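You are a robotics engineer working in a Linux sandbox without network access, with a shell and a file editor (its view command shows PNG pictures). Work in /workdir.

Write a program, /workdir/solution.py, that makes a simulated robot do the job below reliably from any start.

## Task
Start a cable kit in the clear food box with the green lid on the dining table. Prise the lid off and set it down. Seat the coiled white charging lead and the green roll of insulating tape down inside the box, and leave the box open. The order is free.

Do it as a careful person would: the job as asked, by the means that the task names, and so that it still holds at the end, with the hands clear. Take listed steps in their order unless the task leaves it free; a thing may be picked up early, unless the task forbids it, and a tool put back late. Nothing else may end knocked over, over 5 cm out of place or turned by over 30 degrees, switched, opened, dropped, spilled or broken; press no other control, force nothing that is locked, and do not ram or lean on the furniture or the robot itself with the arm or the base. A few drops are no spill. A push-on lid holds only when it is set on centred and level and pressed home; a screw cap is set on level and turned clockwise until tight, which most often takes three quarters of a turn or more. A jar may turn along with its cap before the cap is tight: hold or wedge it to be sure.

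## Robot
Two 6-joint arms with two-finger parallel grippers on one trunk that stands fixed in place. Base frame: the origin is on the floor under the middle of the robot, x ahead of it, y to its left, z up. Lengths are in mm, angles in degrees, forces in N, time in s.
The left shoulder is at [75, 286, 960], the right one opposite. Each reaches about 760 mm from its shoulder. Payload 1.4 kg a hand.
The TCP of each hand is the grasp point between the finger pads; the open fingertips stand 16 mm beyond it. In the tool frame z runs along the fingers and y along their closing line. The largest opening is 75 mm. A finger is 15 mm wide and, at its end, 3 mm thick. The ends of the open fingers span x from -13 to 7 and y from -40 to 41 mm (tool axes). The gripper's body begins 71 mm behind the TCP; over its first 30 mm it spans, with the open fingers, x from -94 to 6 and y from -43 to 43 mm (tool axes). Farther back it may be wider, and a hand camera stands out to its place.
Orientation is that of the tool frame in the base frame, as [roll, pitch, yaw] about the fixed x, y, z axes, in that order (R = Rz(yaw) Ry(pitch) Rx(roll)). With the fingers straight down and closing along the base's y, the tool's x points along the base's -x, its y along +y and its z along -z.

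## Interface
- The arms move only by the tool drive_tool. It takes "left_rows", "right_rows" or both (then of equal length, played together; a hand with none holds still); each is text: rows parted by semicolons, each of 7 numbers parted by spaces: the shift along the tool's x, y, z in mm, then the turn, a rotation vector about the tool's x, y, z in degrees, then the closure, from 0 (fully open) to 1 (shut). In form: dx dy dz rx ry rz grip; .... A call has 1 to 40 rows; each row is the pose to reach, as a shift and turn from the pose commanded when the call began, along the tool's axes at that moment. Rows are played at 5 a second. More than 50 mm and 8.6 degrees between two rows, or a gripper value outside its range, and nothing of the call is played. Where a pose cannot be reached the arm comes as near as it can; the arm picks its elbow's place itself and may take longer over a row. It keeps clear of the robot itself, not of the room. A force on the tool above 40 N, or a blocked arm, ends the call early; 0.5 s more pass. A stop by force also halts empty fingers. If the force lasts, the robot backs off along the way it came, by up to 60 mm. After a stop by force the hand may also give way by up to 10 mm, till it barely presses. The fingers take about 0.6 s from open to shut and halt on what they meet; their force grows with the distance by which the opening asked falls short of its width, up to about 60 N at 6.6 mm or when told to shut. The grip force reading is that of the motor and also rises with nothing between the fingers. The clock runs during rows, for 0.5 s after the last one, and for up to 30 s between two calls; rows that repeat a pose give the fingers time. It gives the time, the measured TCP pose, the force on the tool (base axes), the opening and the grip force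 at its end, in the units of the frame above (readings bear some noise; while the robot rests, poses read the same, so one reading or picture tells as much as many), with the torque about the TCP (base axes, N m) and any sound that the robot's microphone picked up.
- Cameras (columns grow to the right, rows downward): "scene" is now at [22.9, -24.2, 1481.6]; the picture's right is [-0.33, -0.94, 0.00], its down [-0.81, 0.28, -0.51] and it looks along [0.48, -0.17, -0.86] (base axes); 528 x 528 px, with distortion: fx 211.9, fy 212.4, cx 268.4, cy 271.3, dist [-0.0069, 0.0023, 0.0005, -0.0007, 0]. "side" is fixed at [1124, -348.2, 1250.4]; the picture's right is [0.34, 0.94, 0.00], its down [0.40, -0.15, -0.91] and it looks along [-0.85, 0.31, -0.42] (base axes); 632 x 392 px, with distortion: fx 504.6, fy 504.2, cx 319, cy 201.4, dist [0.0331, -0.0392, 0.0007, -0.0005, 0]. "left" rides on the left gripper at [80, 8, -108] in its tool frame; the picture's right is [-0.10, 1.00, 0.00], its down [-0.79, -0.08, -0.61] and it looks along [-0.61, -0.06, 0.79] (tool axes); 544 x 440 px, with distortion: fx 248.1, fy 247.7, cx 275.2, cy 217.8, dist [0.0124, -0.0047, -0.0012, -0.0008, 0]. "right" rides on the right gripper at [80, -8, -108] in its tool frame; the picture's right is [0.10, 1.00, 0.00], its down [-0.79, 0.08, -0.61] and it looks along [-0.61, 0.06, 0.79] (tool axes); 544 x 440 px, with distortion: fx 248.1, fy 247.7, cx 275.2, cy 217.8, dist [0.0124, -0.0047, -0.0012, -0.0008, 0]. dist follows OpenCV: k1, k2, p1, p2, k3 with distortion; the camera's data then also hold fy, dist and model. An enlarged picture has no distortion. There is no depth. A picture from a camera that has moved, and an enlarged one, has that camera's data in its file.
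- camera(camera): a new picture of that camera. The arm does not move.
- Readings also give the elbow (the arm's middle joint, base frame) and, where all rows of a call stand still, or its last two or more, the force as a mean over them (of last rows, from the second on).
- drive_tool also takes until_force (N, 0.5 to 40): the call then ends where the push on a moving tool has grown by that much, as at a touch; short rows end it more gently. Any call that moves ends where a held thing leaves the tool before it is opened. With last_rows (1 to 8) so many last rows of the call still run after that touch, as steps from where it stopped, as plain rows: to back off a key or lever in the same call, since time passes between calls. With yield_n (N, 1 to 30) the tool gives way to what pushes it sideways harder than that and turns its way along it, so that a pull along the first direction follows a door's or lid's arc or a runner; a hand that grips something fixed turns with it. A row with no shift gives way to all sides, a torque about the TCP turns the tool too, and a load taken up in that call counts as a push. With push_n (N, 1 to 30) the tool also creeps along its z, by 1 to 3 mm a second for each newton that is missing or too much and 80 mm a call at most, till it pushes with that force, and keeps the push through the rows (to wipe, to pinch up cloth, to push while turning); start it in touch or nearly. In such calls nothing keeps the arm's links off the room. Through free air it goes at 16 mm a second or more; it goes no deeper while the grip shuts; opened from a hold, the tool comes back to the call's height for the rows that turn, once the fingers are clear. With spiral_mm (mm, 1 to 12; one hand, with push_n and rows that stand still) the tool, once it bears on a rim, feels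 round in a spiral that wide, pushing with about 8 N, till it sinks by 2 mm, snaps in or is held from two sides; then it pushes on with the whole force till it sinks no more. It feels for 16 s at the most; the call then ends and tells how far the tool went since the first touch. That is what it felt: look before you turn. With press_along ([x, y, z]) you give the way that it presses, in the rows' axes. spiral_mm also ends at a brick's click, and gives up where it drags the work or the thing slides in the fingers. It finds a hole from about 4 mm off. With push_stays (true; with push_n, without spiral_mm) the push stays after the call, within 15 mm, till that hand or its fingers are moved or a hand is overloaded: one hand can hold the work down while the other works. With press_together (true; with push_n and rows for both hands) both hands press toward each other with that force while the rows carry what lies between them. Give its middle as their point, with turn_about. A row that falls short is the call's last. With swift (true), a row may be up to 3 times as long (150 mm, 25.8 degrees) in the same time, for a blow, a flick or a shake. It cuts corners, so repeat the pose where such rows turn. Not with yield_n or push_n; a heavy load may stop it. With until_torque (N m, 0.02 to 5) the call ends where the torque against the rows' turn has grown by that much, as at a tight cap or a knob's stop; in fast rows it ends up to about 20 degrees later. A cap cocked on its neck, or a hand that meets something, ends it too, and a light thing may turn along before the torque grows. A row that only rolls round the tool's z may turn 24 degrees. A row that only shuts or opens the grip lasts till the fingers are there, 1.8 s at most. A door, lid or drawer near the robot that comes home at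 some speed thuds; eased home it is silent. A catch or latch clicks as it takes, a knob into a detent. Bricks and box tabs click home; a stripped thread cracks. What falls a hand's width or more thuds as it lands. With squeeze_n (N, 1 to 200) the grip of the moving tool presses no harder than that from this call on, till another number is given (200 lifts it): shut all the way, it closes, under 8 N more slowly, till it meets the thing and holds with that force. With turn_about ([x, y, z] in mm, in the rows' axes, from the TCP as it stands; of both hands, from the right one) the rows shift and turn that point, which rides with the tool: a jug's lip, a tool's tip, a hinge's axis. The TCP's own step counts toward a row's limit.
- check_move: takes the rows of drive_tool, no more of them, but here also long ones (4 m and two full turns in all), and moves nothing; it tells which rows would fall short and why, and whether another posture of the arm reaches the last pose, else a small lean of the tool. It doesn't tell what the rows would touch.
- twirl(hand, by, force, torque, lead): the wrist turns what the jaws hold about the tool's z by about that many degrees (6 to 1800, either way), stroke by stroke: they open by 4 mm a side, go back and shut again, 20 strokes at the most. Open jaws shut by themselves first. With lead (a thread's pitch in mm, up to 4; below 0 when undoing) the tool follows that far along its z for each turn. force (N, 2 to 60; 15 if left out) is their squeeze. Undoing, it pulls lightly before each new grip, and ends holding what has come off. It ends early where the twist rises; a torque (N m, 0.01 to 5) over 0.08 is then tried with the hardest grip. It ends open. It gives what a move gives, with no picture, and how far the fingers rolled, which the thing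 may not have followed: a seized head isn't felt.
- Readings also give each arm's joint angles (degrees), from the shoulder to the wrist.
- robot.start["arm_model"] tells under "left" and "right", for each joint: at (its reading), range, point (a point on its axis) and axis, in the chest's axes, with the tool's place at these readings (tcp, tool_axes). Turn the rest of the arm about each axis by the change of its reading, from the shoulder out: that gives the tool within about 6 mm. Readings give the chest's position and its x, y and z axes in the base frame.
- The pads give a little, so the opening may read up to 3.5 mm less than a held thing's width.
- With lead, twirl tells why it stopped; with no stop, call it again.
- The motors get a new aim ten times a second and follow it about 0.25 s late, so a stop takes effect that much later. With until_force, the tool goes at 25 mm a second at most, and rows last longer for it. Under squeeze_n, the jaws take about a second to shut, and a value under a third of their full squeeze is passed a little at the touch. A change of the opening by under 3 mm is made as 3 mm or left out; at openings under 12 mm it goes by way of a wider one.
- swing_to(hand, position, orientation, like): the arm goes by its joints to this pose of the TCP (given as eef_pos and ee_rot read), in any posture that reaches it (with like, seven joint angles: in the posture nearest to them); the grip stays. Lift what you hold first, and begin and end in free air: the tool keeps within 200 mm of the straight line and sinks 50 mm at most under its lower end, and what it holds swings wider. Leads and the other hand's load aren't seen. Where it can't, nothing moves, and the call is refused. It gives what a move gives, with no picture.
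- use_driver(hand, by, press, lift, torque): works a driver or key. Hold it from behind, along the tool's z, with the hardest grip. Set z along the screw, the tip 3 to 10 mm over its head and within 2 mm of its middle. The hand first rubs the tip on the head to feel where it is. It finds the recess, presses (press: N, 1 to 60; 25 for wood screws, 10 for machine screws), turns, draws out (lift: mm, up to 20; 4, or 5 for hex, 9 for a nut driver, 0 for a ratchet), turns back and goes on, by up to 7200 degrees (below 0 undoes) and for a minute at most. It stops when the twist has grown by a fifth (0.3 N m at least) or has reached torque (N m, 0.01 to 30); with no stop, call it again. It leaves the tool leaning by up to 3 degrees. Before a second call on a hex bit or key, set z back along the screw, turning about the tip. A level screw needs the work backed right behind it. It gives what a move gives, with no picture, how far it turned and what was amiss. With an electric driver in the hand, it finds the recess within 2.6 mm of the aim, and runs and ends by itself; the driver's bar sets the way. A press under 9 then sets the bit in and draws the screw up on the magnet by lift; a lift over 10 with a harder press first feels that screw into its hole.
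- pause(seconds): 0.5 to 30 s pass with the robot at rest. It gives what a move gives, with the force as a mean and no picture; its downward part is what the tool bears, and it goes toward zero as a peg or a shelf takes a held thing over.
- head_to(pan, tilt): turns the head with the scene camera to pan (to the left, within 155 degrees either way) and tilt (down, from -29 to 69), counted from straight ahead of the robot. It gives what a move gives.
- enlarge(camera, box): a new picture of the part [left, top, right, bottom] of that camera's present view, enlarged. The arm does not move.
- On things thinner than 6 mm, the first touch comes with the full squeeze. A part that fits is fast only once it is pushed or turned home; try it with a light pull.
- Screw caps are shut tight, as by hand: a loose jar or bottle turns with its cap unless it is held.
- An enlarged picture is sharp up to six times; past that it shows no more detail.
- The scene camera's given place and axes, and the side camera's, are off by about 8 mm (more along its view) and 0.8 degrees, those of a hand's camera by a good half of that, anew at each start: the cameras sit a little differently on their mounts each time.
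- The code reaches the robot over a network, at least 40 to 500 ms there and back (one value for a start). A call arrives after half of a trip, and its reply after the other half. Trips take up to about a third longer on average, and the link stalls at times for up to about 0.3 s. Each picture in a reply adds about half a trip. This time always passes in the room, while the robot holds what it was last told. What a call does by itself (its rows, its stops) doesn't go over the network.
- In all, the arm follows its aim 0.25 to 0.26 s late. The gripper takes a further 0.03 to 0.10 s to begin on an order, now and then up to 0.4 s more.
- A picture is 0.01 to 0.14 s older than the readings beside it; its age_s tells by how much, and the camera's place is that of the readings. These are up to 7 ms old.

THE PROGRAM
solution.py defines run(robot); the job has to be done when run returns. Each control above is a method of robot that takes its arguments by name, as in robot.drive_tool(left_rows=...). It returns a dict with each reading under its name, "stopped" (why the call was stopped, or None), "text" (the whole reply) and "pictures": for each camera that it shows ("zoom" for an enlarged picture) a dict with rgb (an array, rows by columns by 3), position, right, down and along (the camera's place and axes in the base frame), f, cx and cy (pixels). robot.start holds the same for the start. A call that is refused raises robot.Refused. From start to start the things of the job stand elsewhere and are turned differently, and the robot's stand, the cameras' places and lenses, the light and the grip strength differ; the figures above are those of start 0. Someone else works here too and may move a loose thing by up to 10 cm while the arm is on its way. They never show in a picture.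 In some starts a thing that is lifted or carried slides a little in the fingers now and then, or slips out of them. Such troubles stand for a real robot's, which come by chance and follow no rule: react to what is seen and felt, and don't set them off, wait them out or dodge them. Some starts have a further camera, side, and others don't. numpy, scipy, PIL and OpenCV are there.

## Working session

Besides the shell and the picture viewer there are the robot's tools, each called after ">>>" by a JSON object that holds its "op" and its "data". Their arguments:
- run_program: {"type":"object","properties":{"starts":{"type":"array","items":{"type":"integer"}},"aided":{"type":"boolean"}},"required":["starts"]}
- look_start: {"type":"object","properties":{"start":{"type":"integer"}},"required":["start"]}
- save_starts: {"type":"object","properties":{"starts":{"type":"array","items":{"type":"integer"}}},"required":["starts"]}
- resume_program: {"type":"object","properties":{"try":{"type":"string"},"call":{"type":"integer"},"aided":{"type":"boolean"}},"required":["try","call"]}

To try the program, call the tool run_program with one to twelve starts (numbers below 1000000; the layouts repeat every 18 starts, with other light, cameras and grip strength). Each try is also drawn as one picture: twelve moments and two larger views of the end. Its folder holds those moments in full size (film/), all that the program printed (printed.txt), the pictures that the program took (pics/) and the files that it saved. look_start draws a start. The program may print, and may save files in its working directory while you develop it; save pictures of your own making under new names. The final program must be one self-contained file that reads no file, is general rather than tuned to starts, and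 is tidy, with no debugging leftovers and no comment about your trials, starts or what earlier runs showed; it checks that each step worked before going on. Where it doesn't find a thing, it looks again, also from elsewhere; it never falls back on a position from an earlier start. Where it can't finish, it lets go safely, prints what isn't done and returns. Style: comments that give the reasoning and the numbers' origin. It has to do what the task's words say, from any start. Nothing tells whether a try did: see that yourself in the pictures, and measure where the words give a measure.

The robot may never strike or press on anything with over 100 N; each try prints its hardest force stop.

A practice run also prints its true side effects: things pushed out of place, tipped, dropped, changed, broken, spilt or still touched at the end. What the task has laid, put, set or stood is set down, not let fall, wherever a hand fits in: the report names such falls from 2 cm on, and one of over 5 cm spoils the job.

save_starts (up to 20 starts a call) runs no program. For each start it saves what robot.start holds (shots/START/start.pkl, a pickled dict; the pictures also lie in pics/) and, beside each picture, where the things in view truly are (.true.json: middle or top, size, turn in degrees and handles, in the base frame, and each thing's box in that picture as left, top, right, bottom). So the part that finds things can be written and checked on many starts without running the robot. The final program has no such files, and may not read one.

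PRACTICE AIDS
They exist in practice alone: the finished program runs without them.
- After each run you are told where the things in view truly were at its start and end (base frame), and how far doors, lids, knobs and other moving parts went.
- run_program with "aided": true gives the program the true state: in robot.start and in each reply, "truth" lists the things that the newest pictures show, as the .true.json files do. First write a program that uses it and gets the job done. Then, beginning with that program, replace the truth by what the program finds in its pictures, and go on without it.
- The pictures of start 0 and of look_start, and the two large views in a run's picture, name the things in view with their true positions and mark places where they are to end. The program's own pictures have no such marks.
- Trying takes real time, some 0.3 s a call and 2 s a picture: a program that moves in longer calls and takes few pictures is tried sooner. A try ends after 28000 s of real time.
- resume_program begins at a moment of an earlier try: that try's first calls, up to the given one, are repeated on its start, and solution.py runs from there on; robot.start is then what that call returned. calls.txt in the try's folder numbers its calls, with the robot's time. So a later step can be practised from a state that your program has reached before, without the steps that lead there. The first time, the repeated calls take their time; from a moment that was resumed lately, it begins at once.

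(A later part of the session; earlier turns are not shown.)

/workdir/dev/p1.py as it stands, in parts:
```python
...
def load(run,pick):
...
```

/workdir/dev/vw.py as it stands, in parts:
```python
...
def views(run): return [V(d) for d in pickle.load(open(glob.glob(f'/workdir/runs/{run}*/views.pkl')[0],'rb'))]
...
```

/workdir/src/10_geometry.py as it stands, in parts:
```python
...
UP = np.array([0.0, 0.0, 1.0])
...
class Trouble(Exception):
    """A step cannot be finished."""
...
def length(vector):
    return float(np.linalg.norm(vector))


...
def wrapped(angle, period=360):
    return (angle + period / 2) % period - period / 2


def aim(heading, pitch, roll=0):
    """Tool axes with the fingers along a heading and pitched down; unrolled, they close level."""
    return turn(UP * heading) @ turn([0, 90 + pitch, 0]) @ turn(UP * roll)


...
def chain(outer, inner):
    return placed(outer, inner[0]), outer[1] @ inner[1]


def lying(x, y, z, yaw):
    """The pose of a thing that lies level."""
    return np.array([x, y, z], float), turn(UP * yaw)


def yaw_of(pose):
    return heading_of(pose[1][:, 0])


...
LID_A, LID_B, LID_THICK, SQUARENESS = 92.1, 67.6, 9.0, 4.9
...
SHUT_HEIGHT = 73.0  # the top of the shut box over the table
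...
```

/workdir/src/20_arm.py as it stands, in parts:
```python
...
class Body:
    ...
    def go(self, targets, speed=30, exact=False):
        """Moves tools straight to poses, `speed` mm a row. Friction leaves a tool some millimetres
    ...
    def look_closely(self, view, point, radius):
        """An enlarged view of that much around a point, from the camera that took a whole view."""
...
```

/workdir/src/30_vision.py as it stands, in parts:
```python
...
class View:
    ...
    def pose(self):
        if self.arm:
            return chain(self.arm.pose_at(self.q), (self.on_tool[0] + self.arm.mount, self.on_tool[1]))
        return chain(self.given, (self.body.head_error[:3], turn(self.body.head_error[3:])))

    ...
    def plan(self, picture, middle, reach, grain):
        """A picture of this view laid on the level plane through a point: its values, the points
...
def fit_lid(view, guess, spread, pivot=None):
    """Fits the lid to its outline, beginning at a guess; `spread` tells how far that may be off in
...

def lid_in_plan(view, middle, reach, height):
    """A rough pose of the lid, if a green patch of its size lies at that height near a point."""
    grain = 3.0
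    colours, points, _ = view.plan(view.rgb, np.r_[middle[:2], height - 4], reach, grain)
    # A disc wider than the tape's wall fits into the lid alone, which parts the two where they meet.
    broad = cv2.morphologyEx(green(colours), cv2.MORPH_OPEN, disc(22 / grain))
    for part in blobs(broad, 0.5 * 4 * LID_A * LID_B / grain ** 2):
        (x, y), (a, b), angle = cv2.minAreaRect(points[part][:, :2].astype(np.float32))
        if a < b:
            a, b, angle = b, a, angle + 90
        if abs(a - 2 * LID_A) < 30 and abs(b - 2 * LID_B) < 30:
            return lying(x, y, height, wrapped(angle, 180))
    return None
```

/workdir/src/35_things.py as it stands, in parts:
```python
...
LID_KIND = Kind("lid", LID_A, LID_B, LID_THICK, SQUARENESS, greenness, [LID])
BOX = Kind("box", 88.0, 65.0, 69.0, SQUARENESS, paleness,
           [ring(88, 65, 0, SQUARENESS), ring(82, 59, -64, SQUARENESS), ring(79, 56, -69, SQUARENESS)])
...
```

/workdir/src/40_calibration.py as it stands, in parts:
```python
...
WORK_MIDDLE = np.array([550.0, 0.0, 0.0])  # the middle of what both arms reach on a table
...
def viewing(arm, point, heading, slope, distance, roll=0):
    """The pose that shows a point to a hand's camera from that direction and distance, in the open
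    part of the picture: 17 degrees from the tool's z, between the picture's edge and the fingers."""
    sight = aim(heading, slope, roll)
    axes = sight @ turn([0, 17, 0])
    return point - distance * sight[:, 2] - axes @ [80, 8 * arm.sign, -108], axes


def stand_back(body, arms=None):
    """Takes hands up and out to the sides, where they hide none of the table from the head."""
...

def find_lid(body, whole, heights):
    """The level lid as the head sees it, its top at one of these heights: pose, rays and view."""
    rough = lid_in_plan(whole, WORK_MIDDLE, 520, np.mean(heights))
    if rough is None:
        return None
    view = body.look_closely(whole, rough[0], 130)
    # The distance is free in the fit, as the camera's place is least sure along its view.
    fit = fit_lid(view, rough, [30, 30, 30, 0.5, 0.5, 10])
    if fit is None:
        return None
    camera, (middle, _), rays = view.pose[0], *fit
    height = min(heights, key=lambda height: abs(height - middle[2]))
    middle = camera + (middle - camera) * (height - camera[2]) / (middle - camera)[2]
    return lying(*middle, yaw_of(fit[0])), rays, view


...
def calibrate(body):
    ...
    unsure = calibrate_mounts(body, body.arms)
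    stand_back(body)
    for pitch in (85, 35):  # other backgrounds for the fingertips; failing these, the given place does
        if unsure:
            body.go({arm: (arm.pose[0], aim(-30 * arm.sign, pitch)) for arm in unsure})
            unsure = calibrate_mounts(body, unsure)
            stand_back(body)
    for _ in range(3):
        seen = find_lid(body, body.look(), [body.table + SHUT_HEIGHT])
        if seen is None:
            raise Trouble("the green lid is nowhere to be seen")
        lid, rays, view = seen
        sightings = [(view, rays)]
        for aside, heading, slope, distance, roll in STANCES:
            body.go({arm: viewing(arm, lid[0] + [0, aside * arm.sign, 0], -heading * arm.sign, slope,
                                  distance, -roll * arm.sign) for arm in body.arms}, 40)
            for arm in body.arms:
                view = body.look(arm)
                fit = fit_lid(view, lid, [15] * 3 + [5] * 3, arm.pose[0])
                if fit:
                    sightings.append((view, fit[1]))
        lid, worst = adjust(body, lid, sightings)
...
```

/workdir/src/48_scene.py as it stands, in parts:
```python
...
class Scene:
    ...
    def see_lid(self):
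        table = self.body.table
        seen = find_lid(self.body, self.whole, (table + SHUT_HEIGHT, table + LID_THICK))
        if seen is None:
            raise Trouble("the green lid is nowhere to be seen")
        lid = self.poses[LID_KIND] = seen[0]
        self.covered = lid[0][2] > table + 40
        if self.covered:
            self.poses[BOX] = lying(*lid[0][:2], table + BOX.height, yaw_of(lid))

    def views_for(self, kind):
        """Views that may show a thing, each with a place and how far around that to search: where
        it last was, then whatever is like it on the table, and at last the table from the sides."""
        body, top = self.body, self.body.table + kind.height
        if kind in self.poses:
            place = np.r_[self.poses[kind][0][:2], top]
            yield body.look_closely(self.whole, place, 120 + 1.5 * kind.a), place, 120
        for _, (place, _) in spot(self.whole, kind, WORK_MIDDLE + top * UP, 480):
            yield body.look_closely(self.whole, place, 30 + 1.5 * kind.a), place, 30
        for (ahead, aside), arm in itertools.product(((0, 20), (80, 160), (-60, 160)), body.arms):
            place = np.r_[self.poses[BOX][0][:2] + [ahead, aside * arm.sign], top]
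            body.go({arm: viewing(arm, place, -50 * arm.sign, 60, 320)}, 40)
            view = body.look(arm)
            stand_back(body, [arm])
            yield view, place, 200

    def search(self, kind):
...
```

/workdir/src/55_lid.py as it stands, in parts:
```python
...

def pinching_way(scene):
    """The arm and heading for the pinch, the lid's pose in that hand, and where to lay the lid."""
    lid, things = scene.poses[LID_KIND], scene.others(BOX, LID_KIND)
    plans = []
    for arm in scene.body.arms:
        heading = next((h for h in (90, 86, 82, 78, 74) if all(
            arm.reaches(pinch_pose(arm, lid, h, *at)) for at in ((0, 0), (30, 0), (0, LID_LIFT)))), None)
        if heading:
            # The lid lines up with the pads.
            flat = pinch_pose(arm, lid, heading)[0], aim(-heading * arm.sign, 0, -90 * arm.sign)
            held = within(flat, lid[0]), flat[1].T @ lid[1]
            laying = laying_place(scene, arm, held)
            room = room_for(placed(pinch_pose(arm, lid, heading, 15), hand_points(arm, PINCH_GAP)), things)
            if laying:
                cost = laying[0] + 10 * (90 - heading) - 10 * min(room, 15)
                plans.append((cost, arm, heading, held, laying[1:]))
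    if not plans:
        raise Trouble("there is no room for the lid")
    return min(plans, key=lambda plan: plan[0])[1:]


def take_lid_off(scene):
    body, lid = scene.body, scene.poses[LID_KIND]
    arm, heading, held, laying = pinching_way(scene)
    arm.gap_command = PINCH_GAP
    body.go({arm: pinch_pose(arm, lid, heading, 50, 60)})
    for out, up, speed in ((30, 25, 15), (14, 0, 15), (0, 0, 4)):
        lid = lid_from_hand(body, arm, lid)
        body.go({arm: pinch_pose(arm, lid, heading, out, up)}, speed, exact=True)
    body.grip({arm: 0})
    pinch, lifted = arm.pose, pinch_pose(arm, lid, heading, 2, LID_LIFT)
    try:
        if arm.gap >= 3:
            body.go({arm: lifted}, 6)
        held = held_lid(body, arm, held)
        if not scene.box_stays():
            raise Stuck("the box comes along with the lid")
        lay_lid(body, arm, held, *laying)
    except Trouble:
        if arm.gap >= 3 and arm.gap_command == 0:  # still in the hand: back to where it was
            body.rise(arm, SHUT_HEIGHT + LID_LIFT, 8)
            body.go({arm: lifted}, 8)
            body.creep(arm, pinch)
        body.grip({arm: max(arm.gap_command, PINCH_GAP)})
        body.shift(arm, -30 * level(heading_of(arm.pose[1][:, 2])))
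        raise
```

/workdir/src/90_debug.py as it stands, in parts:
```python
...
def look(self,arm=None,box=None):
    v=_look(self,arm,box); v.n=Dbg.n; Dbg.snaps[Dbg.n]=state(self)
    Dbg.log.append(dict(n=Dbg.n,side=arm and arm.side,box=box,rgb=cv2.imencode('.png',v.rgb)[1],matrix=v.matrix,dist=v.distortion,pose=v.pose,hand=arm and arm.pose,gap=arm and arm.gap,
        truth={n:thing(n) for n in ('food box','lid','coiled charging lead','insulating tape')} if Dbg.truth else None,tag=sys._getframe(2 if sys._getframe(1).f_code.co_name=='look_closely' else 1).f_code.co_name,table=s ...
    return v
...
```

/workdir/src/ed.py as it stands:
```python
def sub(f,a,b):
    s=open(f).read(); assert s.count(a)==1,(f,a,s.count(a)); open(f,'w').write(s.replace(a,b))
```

```bash
cd /workdir/src; rm -rf ../src_bak_1740; cp -r . ../src_bak_1740; cat ed.py; python3 - <<'EOF'
from ed import sub
sub('40_calibration.py','''def find_lid(body, whole, heights):
    """The level lid as the head sees it, its top at one of these heights: pose, rays and view."""
    rough = lid_in_plan(whole, WORK_MIDDLE, 520, np.mean(heights))
    if rough is None:
        return None
    view = body.look_closely(whole, rough[0], 130)
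    # The distance is free in the fit, as the camera's place is least sure along its view.
    fit = fit_lid(view, rough, [30, 30, 30, 0.5, 0.5, 10])
    if fit is None:
        return None
    camera, (middle, _), rays = view.pose[0], *fit
    height = min(heights, key=lambda height: abs(height - middle[2]))
    middle = camera + (middle - camera) * (height - camera[2]) / (middle - camera)[2]
    return lying(*middle, yaw_of(fit[0])), rays, view
''','''def side_views(body, middle):
    """The table around a point as the hands see it from the sides, each view with its aim."""
    for (ahead, aside), arm in itertools.product(((0, 20), (80, 160), (-60, 160)), body.arms):
        place = middle + [ahead, aside * arm.sign, 0]
        body.go({arm: viewing(arm, place, -50 * arm.sign, 60, 320)}, 40)
        view = body.look(arm)
        stand_back(body, [arm])
        yield view, place


def find_lid(body, whole, height):
    """The lid, its top near a height, as the head sees it or else a hand: pose, rays and view."""
    middle = WORK_MIDDLE + height * UP
    for view, place in itertools.chain([(whole, middle)], side_views(body, middle)):
        rough = lid_in_plan(view, place, 520)
        if rough is None:
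            continue
        if view is whole:
            view = body.look_closely(whole, rough[0], 130)
        # The distance is free in the fit, and a hand's lean is less sure than the head's.
        fit = fit_lid(view, rough, [30] * 3 + [3 if view.arm else 0.5] * 2 + [10])
        if fit:
            return *fit, view
    raise Trouble("the green lid is nowhere to be seen")


def at_height(view, pose, height):
    """A pose laid level and moved along a view's line of sight, to a known height."""
    camera = view.pose[0]
    return lying(*(camera + (pose[0] - camera) * (height - camera[2]) / (pose[0] - camera)[2]), yaw_of(pose))
''')
sub('40_calibration.py','''        seen = find_lid(body, body.look(), [body.table + SHUT_HEIGHT])
        if seen is None:
            raise Trouble("the green lid is nowhere to be seen")
        lid, rays, view = seen
        sightings = [(view, rays)]
''','''        lid, rays, view = find_lid(body, body.look(), body.table + SHUT_HEIGHT)
        lid, sightings = at_height(view, lid, body.table + SHUT_HEIGHT), [(view, rays)]
''')
sub('30_vision.py','''def lid_in_plan(view, middle, reach, height):
    """A rough pose of the lid, if a green patch of its size lies at that height near a point."""
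    grain = 3.0
    colours, points, _ = view.plan(view.rgb, np.r_[middle[:2], height - 4], reach, grain)
''','''def lid_in_plan(view, middle, reach):
    """A rough pose of the lid, if a green patch of its size lies near a point and at its height."""
    grain = 3.0
    colours, points, _ = view.plan(view.rgb, middle - UP * LID_THICK / 2, reach, grain)
''')
sub('30_vision.py','return lying(x, y, height, wrapped(angle, 180))','return lying(x, y, middle[2], wrapped(angle, 180))')
sub('48_scene.py','''        table = self.body.table
        seen = find_lid(self.body, self.whole, (table + SHUT_HEIGHT, table + LID_THICK))
        if seen is None:
            raise Trouble("the green lid is nowhere to be seen")
        lid = self.poses[LID_KIND] = seen[0]
        self.covered = lid[0][2] > table + 40
        if self.covered:
            self.poses[BOX] = lying(*lid[0][:2], table + BOX.height, yaw_of(lid))
''','''        """Finds the lid, and whether it covers the box: it does if it shows where the box was. The
        box may have been moved by 10 cm, and that far out the lid's size tells how high it lies."""
        table = self.body.table
        between = table + (SHUT_HEIGHT + LID_THICK) / 2
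        seen, _, view = find_lid(self.body, self.whole, table + SHUT_HEIGHT if self.sealed else between)
        lid = at_height(view, seen, table + SHUT_HEIGHT)
        self.covered = self.sealed or length(lid[0] - self.poses[BOX][0]) < (110 if seen[0][2] > between else 50)
        if self.covered:
            self.poses.update({LID_KIND: lid, BOX: lying(*lid[0][:2], table + BOX.height, yaw_of(lid))})
        else:
            self.poses[LID_KIND] = at_height(view, seen, table + LID_THICK)
''')
sub('48_scene.py','''        for (ahead, aside), arm in itertools.product(((0, 20), (80, 160), (-60, 160)), body.arms):
            place = np.r_[self.poses[BOX][0][:2] + [ahead, aside * arm.sign], top]
            body.go({arm: viewing(arm, place, -50 * arm.sign, 60, 320)}, 40)
            view = body.look(arm)
            stand_back(body, [arm])
            yield view, place, 200
''','''        for view, place in side_views(body, np.r_[self.poses[BOX][0][:2], top]):
            yield view, place, 200
''')
sub('55_lid.py','''def pinching_way(scene):
    """The arm and heading for the pinch, the lid's pose in that hand, and where to lay the lid."""''','''def pinching_way(scene, tries):
    """The arm and heading for the pinch, the lid's pose in that hand, and where to lay the lid.
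    The arms take turns after a failure: a lid that lies askew stands out on one side at least."""''')
sub('55_lid.py','cost = laying[0] + 10 * (90 - heading) - 10 * min(room, 15)','cost = laying[0] + 10 * (90 - heading) - 10 * min(room, 15) + 300 * tries[arm]')
sub('55_lid.py','''def take_lid_off(scene):
    body, lid = scene.body, scene.poses[LID_KIND]
    arm, heading, held, laying = pinching_way(scene)
''','''def take_lid_off(scene, arm, heading, held, laying):
    body, lid = scene.body, scene.poses[LID_KIND]
''')
sub('70_run.py','''    try:
        take_lid_off(scene)
''','''    arm, *way = pinching_way(scene, tries)
    tries[arm] += 1
    try:
        take_lid_off(scene, arm, *way)
''')
EOF
./b.sh x20.py; cat x30.py x29.py; cat ../dev/p1.py; grep -n "lid_in_plan\|find_lid" ../dev/*.py | head
```

```text
def sub(f,a,b):
    s=open(f).read(); assert s.count(a)==1,(f,a,s.count(a)); open(f,'w').write(s.replace(a,b))
RES=('067_start53',111)
def run(robot):
    body=begin(robot,RES); Dbg.verbose=True
    st=pickle.load(open(f'/workdir/runs/{RES[0]}/scenes.pkl','rb'))[0][RES[1]]
    sc=Scene(body,st['poses']['lid']); sc.poses={k:st['poses'][k.name] for k in (LID_KIND,BOX,COIL,TAPE)}; sc.sealed=sc.covered=False; sc.nearest=st['nearest']
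    _c=Body.call
    def c(self,name,**a):
        r=_c(self,name,**a)
        if name=='drive_tool' and body.right.pose[0][2]<800:
            print('     cmd',body.right.pose_at(body.right.command)[0],'q',body.right.q); body.look(body.right)
        return r
    Body.call=c
    try:
        slide(sc,COIL,np.array([671,-140,786.]),body.right,15,44)
    finally: finish()
RES=('064_start48',191)
def run(robot):
    body=begin(robot,RES); Dbg.verbose=None
    st=pickle.load(open(f'/workdir/runs/{RES[0]}/scenes.pkl','rb'))[0][198]
    sc=Scene(body,st['poses']['lid']); sc.poses={k:st['poses'][k.name] for k in (LID_KIND,BOX,COIL,TAPE)}; sc.sealed=sc.covered=False
    try:
        stand_back(body); sc.whole=body.look()
        for view,place,reach in sc.views_for(TAPE):
            o=[]
            for k in (TAPE,COIL,BOX):
                if view.arm or k is TAPE:
                    t=time.process_time()
                    o+=[f'{k.name} {p[0].round()} {yaw_of(p):.0f} s{s:.2f}'+(f' g{shows_green(view,p)}' if k is TAPE else '') for p,s in locate(view,k,np.r_[place[:2],body.table+k.height],reach)]+['%.1fs'%(time.process_time()-t)]
            print(view.n,view.arm and view.arm.side,place.round(),' | '.join(o))
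    finally: finish()
exec(open('/workdir/dev/r11.py').read().split("if __name__")[0])
import os
def load(run,pick):
    st0,snaps=pickle.load(open(f'/workdir/runs/{run}/state.pkl','rb'))
    class R: start=st0
    scs=pickle.load(open(f'/workdir/runs/{run}/scenes.pkl','rb'))[0]; n=pick(scs); st=scs[n]
    body=Body(R); s=snaps[n]; body.table=s['table']
    for a,(o,m,c,g) in zip(body.arms,s['arms']): a.offset,a.mount,a.command,a.gap_command=o,m,c,g
    sc=Scene(body,st['poses']['lid']); sc.poses={k:st['poses'][k.name] for k in (LID_KIND,BOX,COIL,TAPE)}; sc.sealed,sc.covered,sc.nearest=st['sealed'],st['covered'],st['nearest']
    sc.whole=[v for v in views(run) if v.tag=='survey' and v.n<=n][-1]; sc.clutter=sc.find_clutter()
    return sc
if __name__=='__main__':
  ims=[]
  for d in sorted(glob.glob('/workdir/runs/06[147]*'))+['/056_start0']:
    run=os.path.basename(d); sc=load(run,lambda scs:min(n for n,s in scs.items() if not s['sealed']))
    t=time.time(); box=sc.poses[BOX][0]
    try: arm,h,held,(place,lh)=pinching_way(sc)
    except Trouble as e: print(run,e); continue
    print(run,box[:2].round(),arm.side,h,(place-box)[:2],lh,'%.1fs'%(time.time()-t))
    col,pts,_=sc.whole.plan(sc.whole.rgb,np.array([600,0,sc.body.table]),400,3.); col=col.copy()
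    px=lambda p:((p[:,:2]-[200,-400])/3).round().astype(np.int32)
    for u,v in px(sc.clutter.data):
        if 0<=u<267 and 0<=v<267: col[v,u]=(0,0,255)
    pose=laying_pose(arm,held,place,lh,sc.body.table); cv2.polylines(col,[px(placed(chain(pose,held),LID_TOP))],True,(255,0,0),1)
    ims.append(label(np.ascontiguousarray(col.transpose(1,0,2)[::-1,::-1]),run[9:]))
  show('t',ims,7)
```

>>> {"op": "run_program", "data": {"starts": [53,41,71,54,55,56], "aided": true}}

```text
start 53: the program ran to its end; ended at 354 s after 223 calls; force stops 0; side effects: none; picture: runs/070_start53/film.png
truly, at the start (base frame, mm): food box middle [530.0, 0.0, 795.0], turned 0.0 degrees; coiled charging lead middle [699.0, -151.0, 771.0], turned 129.0 degrees; food box top [530.0, 0.0, 764.0], turned 0.0 degrees; insulating tape middle [523.0, 185.0, 769.0], turned -114.0 degrees; lid middle [530.0, 0.0, 828.0], turned 0.0 degrees
truly, at the end (base frame, mm): food box middle [535.0, 8.0, 795.0], turned 6.0 degrees; coiled charging lead middle [566.0, 18.0, 775.0], turned 177.0 degrees; food box top [535.0, 8.0, 764.0], turned 6.0 degrees; insulating tape middle [489.0, -1.0, 773.0], turned -108.0 degrees; lid middle [525.0, -172.0, 765.0], turned -11.0 degrees
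truly, parts that move: salt mill top turns from 0 (shut) to 360 (open) degrees: 0 at the start, 0 to 0 on the way, 0 at the end; pepper mill top turns from 0 (shut) to 360 (open) degrees: 0 at the start, 0 to 0 on the way, 0 at the end; wallet flap turns from 0 (shut) to 175 (open) degrees: -0 at the start, -0 to -0 on the way, -0 at the end
box [530, 0, 795] y0 t0 | lid [530, 0, 828] y0 t0 | coil [699, -151, 771] y129 t0 | tape [523, 185, 769] y-114 t0
adjust 13 [532.7   7.2 837.9] 0.7 worst 1.93 [-1.6  0.2  0.2  1.6 -0.7  2.3] [-0.6  0.2 -0.4 -0.1 -2.7 -0.8] [-2.5  1.   5.5  0.3 -0.4 -0.4] [-4.5 -1.7  6.7] [-7.5 -3.3  4.7] 1.5s
[34] SEEN lid [533   7 838] 1 box [533   7 834] 1 lead [ 705 -142  787] 38 tape [524 192 784] 0
>> [34] prise  ([533.   7. 838.] ) left (51 19)
[61] l [473.8  78.1 821.4] F[-3 19  2] g24 ; r [514.9 -66.6 822.5] F[ -1 -18   5] g66  pop box [532, 2, 796] y4 t2 | lid [532, 2, 832] y3 t3
<< [64] prise 1 
[70] SEEN lid [531   9 838] 5 box [531   9 834] 5 lead [ 705 -142  787] 41 tape [524 192 784] -0
>> [70] take_lid_off  right 90 ([ 7.  3. 76.] ) ([ 531. -171.  834.] 80)
<< [99] take_lid_off  
[106] SEEN lid [ 530 -164  774] -11 box [530  17 834] 6 lead [ 705 -142  787] 41 tape [524 192 784] 0
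>> [106] slide  lead [ 680. -216.  787.] right 29 44 75
<< [129] slide  
[136] SEEN lid [ 530 -164  774] -11 box [530  17 834] 6 lead [ 676 -214  787] 40 tape [524 192 784] 0
>> [136] pack  lead (29 right [547.  27. 791.] [567.  29. 791.] 75 52 0) 40 52
Trouble: the lead is not where it was seen.
[150] SEEN lid [ 530 -164  774] -11 box [530  17 834] 6 lead [ 689 -166  787] 39 tape [524 192 784] -0
>> [150] pack  lead (29 right [547.  27. 791.] [567.  29. 791.] 75 52 0) 27 52
<< [180] pack  
[187] SEEN lid [ 530 -164  774] -11 box [537  16 834] 7 lead [571  28 791] 82 tape [524 192 784] 0
>> [187] pack  tape (35 left [498.   3. 788.] [490.   2. 788.] -30 68 -22) -30 68
<< [216] pack  
[223] SEEN lid [ 530 -164  774] -11 box [537  16 834] 7 lead [569  27 791] 78 tape [491   5 788] 0
The lid is off, and the lead and the tape lie in the open box.

start 41: the program ran to its end; ended at 324 s after 193 calls; force stops 0; side effects: none; picture: runs/070_start41/film.png
truly, at the start (base frame, mm): food box middle [530.0, 50.0, 795.0], turned 0.0 degrees; coiled charging lead middle [512.0, -82.0, 771.0], turned 33.0 degrees; food box top [530.0, 50.0, 764.0], turned 0.0 degrees; insulating tape middle [505.0, 199.0, 769.0], turned 36.0 degrees; lid middle [530.0, 50.0, 828.0], turned 0.0 degrees
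truly, at the end (base frame, mm): food box middle [538.0, 35.0, 795.0], turned 4.0 degrees; coiled charging lead middle [565.0, 46.0, 775.0], turned -7.0 degrees; food box top [538.0, 35.0, 764.0], turned 4.0 degrees; insulating tape middle [492.0, 14.0, 773.0], turned 43.0 degrees
truly, parts that move: salt mill top turns from 0 (shut) to 360 (open) degrees: 0 at the start, 0 to 0 on the way, 0 at the end; pepper mill top turns from 0 (shut) to 360 (open) degrees: 0 at the start, 0 to 0 on the way, 0 at the end; wallet flap turns from 0 (shut) to 175 (open) degrees: -0 at the start, -0 to -0 on the way, -0 at the end
box [530, 50, 795] y0 t0 | lid [530, 50, 828] y0 t0 | coil [512, -82, 771] y33 t0 | tape [505, 199, 769] y36 t0
adjust 13 [531.2  50.7 833.9] -1.2 worst 2.25 [-2.7  0.2 -0.3  1.2 -4.6  0.1] [-0.2  1.5 -0.9  3.4  1.3  2.8] [ 0.1  1.6 -1.8 -0.4  0.6  0.4] [-4.5  2.2  7.4] [ 2.9 -2.1 -0.8] 1.1s
[34] SEEN lid [531  51 834] -1 box [531  51 830] -1 lead [512 -80 783] -67 tape [510 200 780] -0
>> [34] slide  tape [545. 200. 780.] left -15 68 0
<< [49] slide  
[55] SEEN lid [531  51 834] -1 box [531  51 830] -1 lead [512 -80 783] -67 tape [537 198 780] -0
>> [55] prise  ([531.  51. 834.] ) left (51 19)
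[77] l [479.5 119.6 819.6] F[-3 15  0] g24 ; r [511.4 -29.5 817.6] F[  6 -12   2] g66  pop box [535, 48, 798] y3 t3 | lid [534, 47, 834] y2 t4
<< [80] prise 1 
[86] SEEN lid [535  49 834] 2 box [535  49 830] 2 lead [512 -80 783] -67 tape [537 198 780] -0
>> [86] take_lid_off  left 90 ([-2. -3. 77.] ) ([715. 169. 830.] -60)
<< [112] take_lid_off  
[119] SEEN lid [720 158 770] 29 box [533  43 830] 2 lead [512 -80 783] -67 tape [537 198 780] -0
>> [119] pack  lead (29 right [549.  49. 787.] [569.  54. 787.] 75 52 0) 113 52
<< [151] pack  
[158] SEEN lid [720 158 770] 29 box [544  39 830] 4 lead [575  51 787] 78 tape [537 198 780] -0
>> [158] pack  tape (35 left [505.  20. 784.] [498.  11. 784.] -15 68 -22) -15 68
<< [186] pack  
   fit 192 lead 0.53 [-1.4  1.1 -0. ]
   fit 192 lead 0.53 [-0.   1.2 -0. ]
[193] SEEN lid [720 158 770] 29 box [538  37 830] 3 lead [567  49 787] 68 tape [492  16 784] -0
The lid is off, and the lead and the tape lie in the open box.

start 71: the program ran to its end; ended at 305 s after 207 calls; force stops 0; side effects: none; picture: runs/070_start71/film.png
truly, at the start (base frame, mm): food box middle [530.0, 0.0, 795.0], turned 0.0 degrees; coiled charging lead middle [699.0, -151.0, 771.0], turned 129.0 degrees; food box top [530.0, 0.0, 764.0], turned 0.0 degrees; insulating tape middle [523.0, 185.0, 769.0], turned -114.0 degrees; lid middle [530.0, 0.0, 828.0], turned 0.0 degrees
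truly, at the end (base frame, mm): food box middle [534.0, 5.0, 795.0], turned 4.0 degrees; coiled charging lead middle [561.0, 11.0, 775.0], turned 161.0 degrees; food box top [534.0, 5.0, 764.0], turned 4.0 degrees; insulating tape middle [488.0, 25.0, 773.0], turned -112.0 degrees; lid middle [517.0, -177.0, 765.0], turned -10.0 degrees
truly, parts that move: salt mill top turns from 0 (shut) to 360 (open) degrees: 0 at the start, 0 to 0 on the way, 0 at the end; pepper mill top turns from 0 (shut) to 360 (open) degrees: 0 at the start, 0 to 0 on the way, 0 at the end; wallet flap turns from 0 (shut) to 175 (open) degrees: -0 at the start, -0 to -0 on the way, -0 at the end
box [530, 0, 795] y0 t0 | lid [530, 0, 828] y0 t0 | coil [699, -151, 771] y129 t0 | tape [523, 185, 769] y-114 t0
adjust 13 [531.5   6.3 836. ] 0.1 worst 1.98 [-1.5  0.2 -0.1  1.8 -0.6  1.2] [-0.6  0.2  0.3 -0.5 -2.5 -0.7] [ 0.6 -4.  11.4  0.7 -0.  -0.2] [ 0.6 -3.7  0.1] [ 0.2 -4.7  5. ] 0.9s
[34] SEEN lid [531   6 836] -0 box [531   6 832] -0 lead [ 702 -144  785] 38 tape [525 191 782] -0
>> [34] prise  ([531.   6. 836.] ) left (51 19)
[56] l [474.7  75.6 822. ] F[-5 16  2] g24 ; r [516.5 -71.7 820.4] F[  6 -13   2] g66  pop box [538, 0, 797] y3 t2 | lid [537, -1, 834] y2 t4
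<< [59] prise 1 
[65] SEEN lid [538   6 836] 2 box [538   6 832] 2 lead [ 702 -144  785] 38 tape [526 191 782] -0
>> [65] take_lid_off  right 90 ([ 2.  3. 77.] ) ([ 518. -174.  832.] 80)
<< [91] take_lid_off  
[98] SEEN lid [ 519 -170  772] -10 box [535  13 832] 3 lead [ 702 -144  785] 40 tape [526 191 782] -0
>> [98] slide  lead [ 675. -198.  785.] right 28 44 75
<< [120] slide  
[127] SEEN lid [ 519 -170  772] -10 box [535  13 832] 3 lead [ 672 -197  785] 42 tape [526 191 782] -0
>> [127] pack  lead (30 right [554.  22. 789.] [570.  23. 789.] 75 52 0) 42 52
<< [161] pack  
[168] SEEN lid [ 519 -170  772] -10 box [541  10 832] 4 lead [571  18 789] 66 tape [526 191 782] -0
>> [168] pack  tape (34 left [499.  23. 786.] [491.  30. 786.] 0 68 22) 0 68
<< [200] pack  
[207] SEEN lid [ 519 -170  772] -10 box [534  12 832] 4 lead [565  19 789] 64 tape [490  32 786] 1
The lid is off, and the lead and the tape lie in the open box.

start 54: the program ran to its end; ended at 260 s after 173 calls; force stops 0; side effects: none; picture: runs/070_start54/film.png
truly, at the start (base frame, mm): food box middle [530.0, -50.0, 795.0], turned 0.0 degrees; coiled charging lead middle [524.0, -319.0, 771.0], turned -144.0 degrees; insulating tape middle [530.0, 107.0, 769.0], turned -125.0 degrees; lid middle [530.0, -50.0, 828.0], turned 0.0 degrees
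truly, at the end (base frame, mm): food box middle [531.0, -55.0, 795.0], turned 1.0 degrees; coiled charging lead middle [560.0, -62.0, 775.0], turned -20.0 degrees; food box top [531.0, -55.0, 764.0], turned 1.0 degrees; insulating tape middle [485.0, -49.0, 773.0], turned -121.0 degrees
truly, parts that move: salt mill top turns from 0 (shut) to 360 (open) degrees: 0 at the start, 0 to 0 on the way, 0 at the end; pepper mill top turns from 0 (shut) to 360 (open) degrees: 0 at the start, 0 to 0 on the way, 0 at the end; wallet flap turns from 0 (shut) to 175 (open) degrees: -0 at the start, -0 to -0 on the way, -0 at the end
box [530, -50, 795] y0 t0 | lid [530, -50, 828] y0 t0 | coil [524, -319, 771] y-144 t0 | tape [530, 107, 769] y-125 t0
adjust 13 [542.3 -45.3 836. ] -0.3 worst 1.58 [-1.1  0.2 -0.3 -0.5  0.6  4.5] [-0.5  0.6 -0.6 -1.  -0.8  8.1] [-1.7 -6.7  5.7  0.6  0.2  0.5] [-1.2  1.   2.8] [-1.3 -4.  -9.1] 1.5s
[34] SEEN lid [542 -45 836] -0 box [542 -45 832] -0 lead [ 536 -313  785] -64 tape [544 112 782] 0
>> [34] prise  ([542. -45. 836.] ) left (51 19)
[55] l [484.3  22.7 822.3] F[-7 18  4] g24 ; r [ 527.2 -125.1  820.2] F[  3 -13   3] g66  pop box [536, -51, 798] y4 t3 | lid [535, -52, 834] y4 t4
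<< [58] prise 1 
[64] SEEN lid [544 -47 836] 3 box [544 -47 832] 3 lead [ 537 -313  785] -65 tape [544 112 782] 0
>> [64] take_lid_off  left 90 ([-4. -3. 76.] ) ([724.  73. 832.] -60)
<< [91] take_lid_off  
[98] SEEN lid [733  67 772] 31 box [540 -51 832] 3 lead [ 537 -313  785] -64 tape [544 112 782] 0
>> [98] pack  lead (35 right [562. -50. 789.] [571. -57. 789.] 60 68 0) -64 68
<< [129] pack  
[136] SEEN lid [733  67 772] 30 box [547 -52 832] 2 lead [579 -60 789] 79 tape [544 112 782] 0
>> [136] pack  tape (35 left [507. -56. 786.] [499. -48. 786.] -45 68 -22) -45 68
<< [166] pack  
[173] SEEN lid [733  67 772] 30 box [543 -50 832] 1 lead [575 -59 789] 77 tape [498 -44 786] 0
The lid is off, and the lead and the tape lie in the open box.

start 55: the program ran to its end; ended at 313 s after 179 calls; force stops 0; side effects: none; picture: runs/070_start55/film.png
truly, at the start (base frame, mm): food box middle [530.0, 0.0, 795.0], turned 0.0 degrees; coiled charging lead middle [589.0, -289.0, 771.0], turned 52.0 degrees; insulating tape middle [563.0, 191.0, 769.0], turned -39.0 degrees; lid middle [530.0, 0.0, 828.0], turned 0.0 degrees
truly, at the end (base frame, mm): food box middle [523.0, -4.0, 795.0], turned -3.0 degrees; coiled charging lead middle [552.0, -14.0, 775.0], turned 160.0 degrees; food box top [523.0, -4.0, 764.0], turned -3.0 degrees; insulating tape middle [481.0, -4.0, 773.0], turned -42.0 degrees
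truly, parts that move: salt mill top turns from 0 (shut) to 360 (open) degrees: 0 at the start, 0 to 0 on the way, 0 at the end; pepper mill top turns from 0 (shut) to 360 (open) degrees: 0 at the start, 0 to 0 on the way, 0 at the end; wallet flap turns from 0 (shut) to 175 (open) degrees: -0 at the start, -0 to -0 on the way, -0 at the end
box [530, 0, 795] y0 t0 | lid [530, 0, 828] y0 t0 | coil [589, -289, 771] y52 t0 | tape [563, 191, 769] y-39 t0
adjust 13 [536.7  -1.1 838.1] -0.7 worst 1.65 [-0.5 -0.2 -0.2 -0.6 -0.4 -1.1] [-1.3  0.2 -0.3  0.9 -1.6 -0.6] [-4.   2.8 16.9  0.5  0.2  0.6] [-12.8  -0.1   6.3] [-12.4   0.2   6.3] 1.3s
[34] SEEN lid [537  -1 838] -0 box [537  -1 834] -0 lead [ 595 -291  787] -52 tape [571 190 784] -0
>> [34] prise  ([537.  -1. 838.] ) left (51 19)
[56] l [482.9  70.1 823.2] F[-4 15  2] g24 ; r [516.2 -81.3 821.6] F[  0 -14   3] g66  pop box [533, -1, 796] y4 t2 | lid [533, -2, 832] y3 t3
<< [59] prise 1 
[65] SEEN lid [538  -2 838] 2 box [538  -2 834] 2 lead [ 596 -291  787] -51 tape [571 190 784] -0
>> [65] take_lid_off  left 90 ([-3. -3. 76.] ) ([718. 118. 834.] -60)
<< [93] take_lid_off  
[100] SEEN lid [724 111 774] 31 box [531  -9 834] 2 lead [ 596 -291  787] -51 tape [571 190 784] -0
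>> [100] pack  lead (35 right [553.  -8. 791.] [562. -16. 791.] 60 68 0) -51 68
<< [133] pack  
[140] SEEN lid [724 111 774] 31 box [536 -10 834] 1 lead [568 -19 791] 80 tape [571 190 784] -0
>> [140] pack  tape (35 left [496. -18. 788.] [488.  -7. 788.] -30 68 -22) -30 68
<< [172] pack  
[179] SEEN lid [724 111 774] 31 box [529  -5 834] -3 lead [561 -17 791] 81 tape [487  -4 788] 0
The lid is off, and the lead and the tape lie in the open box.

start 56: the program ran to its end; ended at 262 s after 180 calls; force stops 0; side effects: none; picture: runs/070_start56/film.png
truly, at the start (base frame, mm): food box middle [480.0, -50.0, 795.0], turned 0.0 degrees; coiled charging lead middle [594.0, -291.0, 771.0], turned 135.0 degrees; insulating tape middle [568.0, 164.0, 769.0], turned 135.0 degrees; lid middle [480.0, -50.0, 828.0], turned 0.0 degrees
truly, at the end (base frame, mm): food box middle [485.0, -58.0, 795.0], turned 1.0 degrees; coiled charging lead middle [507.0, -64.0, 775.0], turned 147.0 degrees; food box top [485.0, -58.0, 764.0], turned 1.0 degrees; insulating tape middle [439.0, -35.0, 773.0], turned 140.0 degrees; lid middle [484.0, 264.0, 765.0], turned 31.0 degrees
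truly, parts that move: salt mill top turns from 0 (shut) to 360 (open) degrees: 0 at the start, 0 to 0 on the way, 0 at the end; pepper mill top turns from 0 (shut) to 360 (open) degrees: 0 at the start, 0 to 0 on the way, 0 at the end; wallet flap turns from 0 (shut) to 175 (open) degrees: -0 at the start, -0 to -0 on the way, -0 at the end
box [480, -50, 795] y0 t0 | lid [480, -50, 828] y0 t0 | coil [594, -291, 771] y135 t0 | tape [568, 164, 769] y135 t0
adjust 13 [466.7 -57.8 837.8] -0.9 worst 2.09 [ 0.4  0.2  0.2  3.3 -1.1 -0.6] [-1.2 -0.1  1.   4.3  0.3 -1.8] [ 7.9  6.2  5.5 -0.2  0.8  0.3] [-0.2  1.8  2.6] [-0.5 -2.3 -0.3] 1.3s
[34] SEEN lid [467 -58 838] -1 box [467 -58 834] -1 lead [ 579 -302  787] 44 tape [557 154 784] -1
>> [34] prise  ([467. -58. 838.] ) left (51 19)
[58] l [405.5   6.9 816.9] F[-3 16  0] g9 ; r [ 448.2 -137.6  823. ] F[  1 -14   1] g66  pop box [487, -56, 796] y4 t1 | lid [486, -55, 832] y3 t1
<< [61] prise 1 
[67] SEEN lid [469 -59 838] 2 box [469 -59 834] 2 lead [ 579 -302  787] 45 tape [557 154 784] -1
>> [67] take_lid_off  left 90 ([-2. -3. 77.] ) ([469. 261. 834.] -60)
<< [93] take_lid_off  
[100] SEEN lid [474 255 774] 30 box [466 -63 834] 2 lead [ 579 -302  787] 45 tape [557 154 784] -0
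>> [100] pack  lead (35 right [488. -62. 791.] [497. -70. 791.] 60 68 0) 45 68
<< [132] pack  
[139] SEEN lid [474 255 774] 29 box [474 -66 834] 0 lead [498 -73 791] 54 tape [557 154 784] -1
>> [139] pack  tape (32 left [433. -51. 788.] [425. -43. 788.] 0 68 22) -15 68
<< [173] pack  
[180] SEEN lid [474 255 774] 29 box [471 -65 834] 0 lead [495 -72 791] 54 tape [426 -41 788] 0
The lid is off, and the lead and the tape lie in the open box.
```

View /workdir/runs/070_start55/film.png

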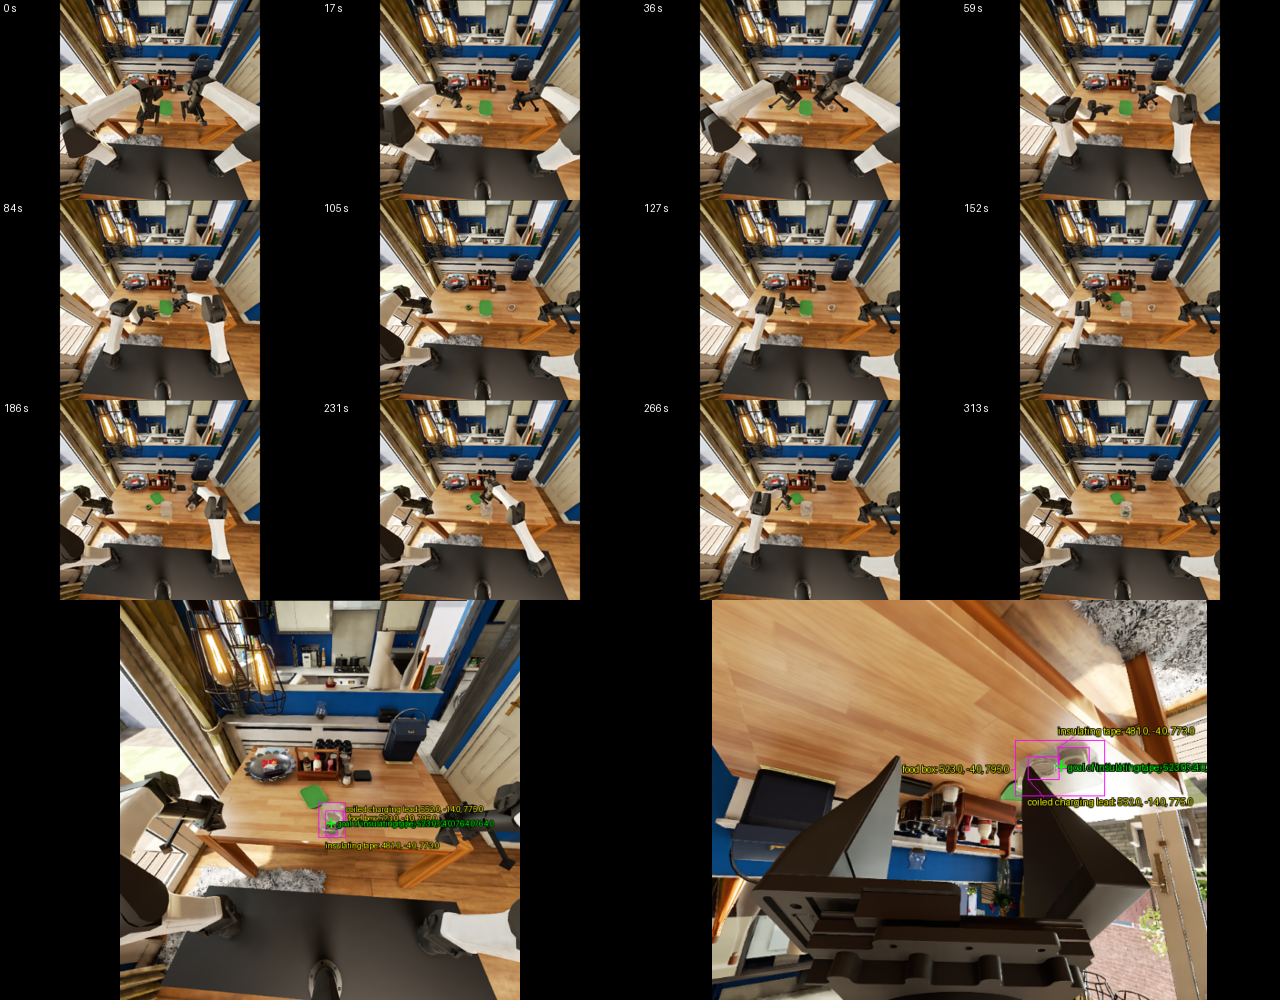

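```bash
cd /workdir; python3 - <<'EOF'
import pickle
for r in ('070_start55','070_start54','070_start41'):
    L=pickle.load(open(f'runs/{r}/views.pkl','rb'))
    print(r)
    last=None
    for v in L:
        t=v['truth']['lid']; s=(tuple(round(x) for x in t['centre']),t['yaw'],t['tilt'])
        if s!=last: print('  ',v['n'],v['side'],v['tag'],s)
        last=s
EOF
cat dev/s6.py; ls runs/070_start55/pics | tail -8
```

```text
070_start55
   2 left calibrate_mounts ((530, 0, 828), 0.0, 0)
   62 None survey ((530, -1, 829), 3.0, 0)
   80 left held_lid ((528, -8, 877), 2.0, 1)
   81 None box_stays ((528, -8, 876), 2.0, 1)
   84 left held_lid ((713, 111, 806), 30.0, 12)
   96 None survey ((715, 113, 765), 31.0, 0)
070_start54
   2 left calibrate_mounts ((530, -50, 828), 0.0, 0)
   61 None survey ((531, -51, 829), 3.0, 0)
   79 left held_lid ((528, -56, 876), 2.0, 1)
   83 left held_lid ((721, 62, 808), 31.0, 11)
   94 None survey ((719, 62, 765), 30.0, 0)
070_start41
   2 left calibrate_mounts ((530, 50, 828), 0.0, 0)
   83 None survey ((533, 49, 829), 3.0, 0)
   101 left held_lid ((529, 42, 874), 1.0, 1)
   105 left held_lid ((717, 159, 805), 29.0, 12)
   115 None survey ((715, 159, 765), 30.0, 0)
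exec(open('/workdir/dev/r11.py').read().split("if __name__")[0])
r=sys.argv[1]; a,b=int(sys.argv[2]),int(sys.argv[3]); ims=[]
for v in views(r):
    if a<=v.n<=b:
        t=v.truth
        print(v.n,v.tag,v.arm,v.d['hand'][0] if v.arm else '',v.d['gap'],*[f"{k[:4]} {t[k]['centre']} y{t[k]['yaw']} t{t[k]['tilt']}" for k in ('food box','lid')] if t else '')
        ims.append(label(v.rgb.copy(),v.n))
show('t',ims,4,480)
209_zoom.json
209_zoom.png
210_zoom.json
210_zoom.png
211_zoom.json
211_zoom.png
212_zoom.json
212_zoom.png
```

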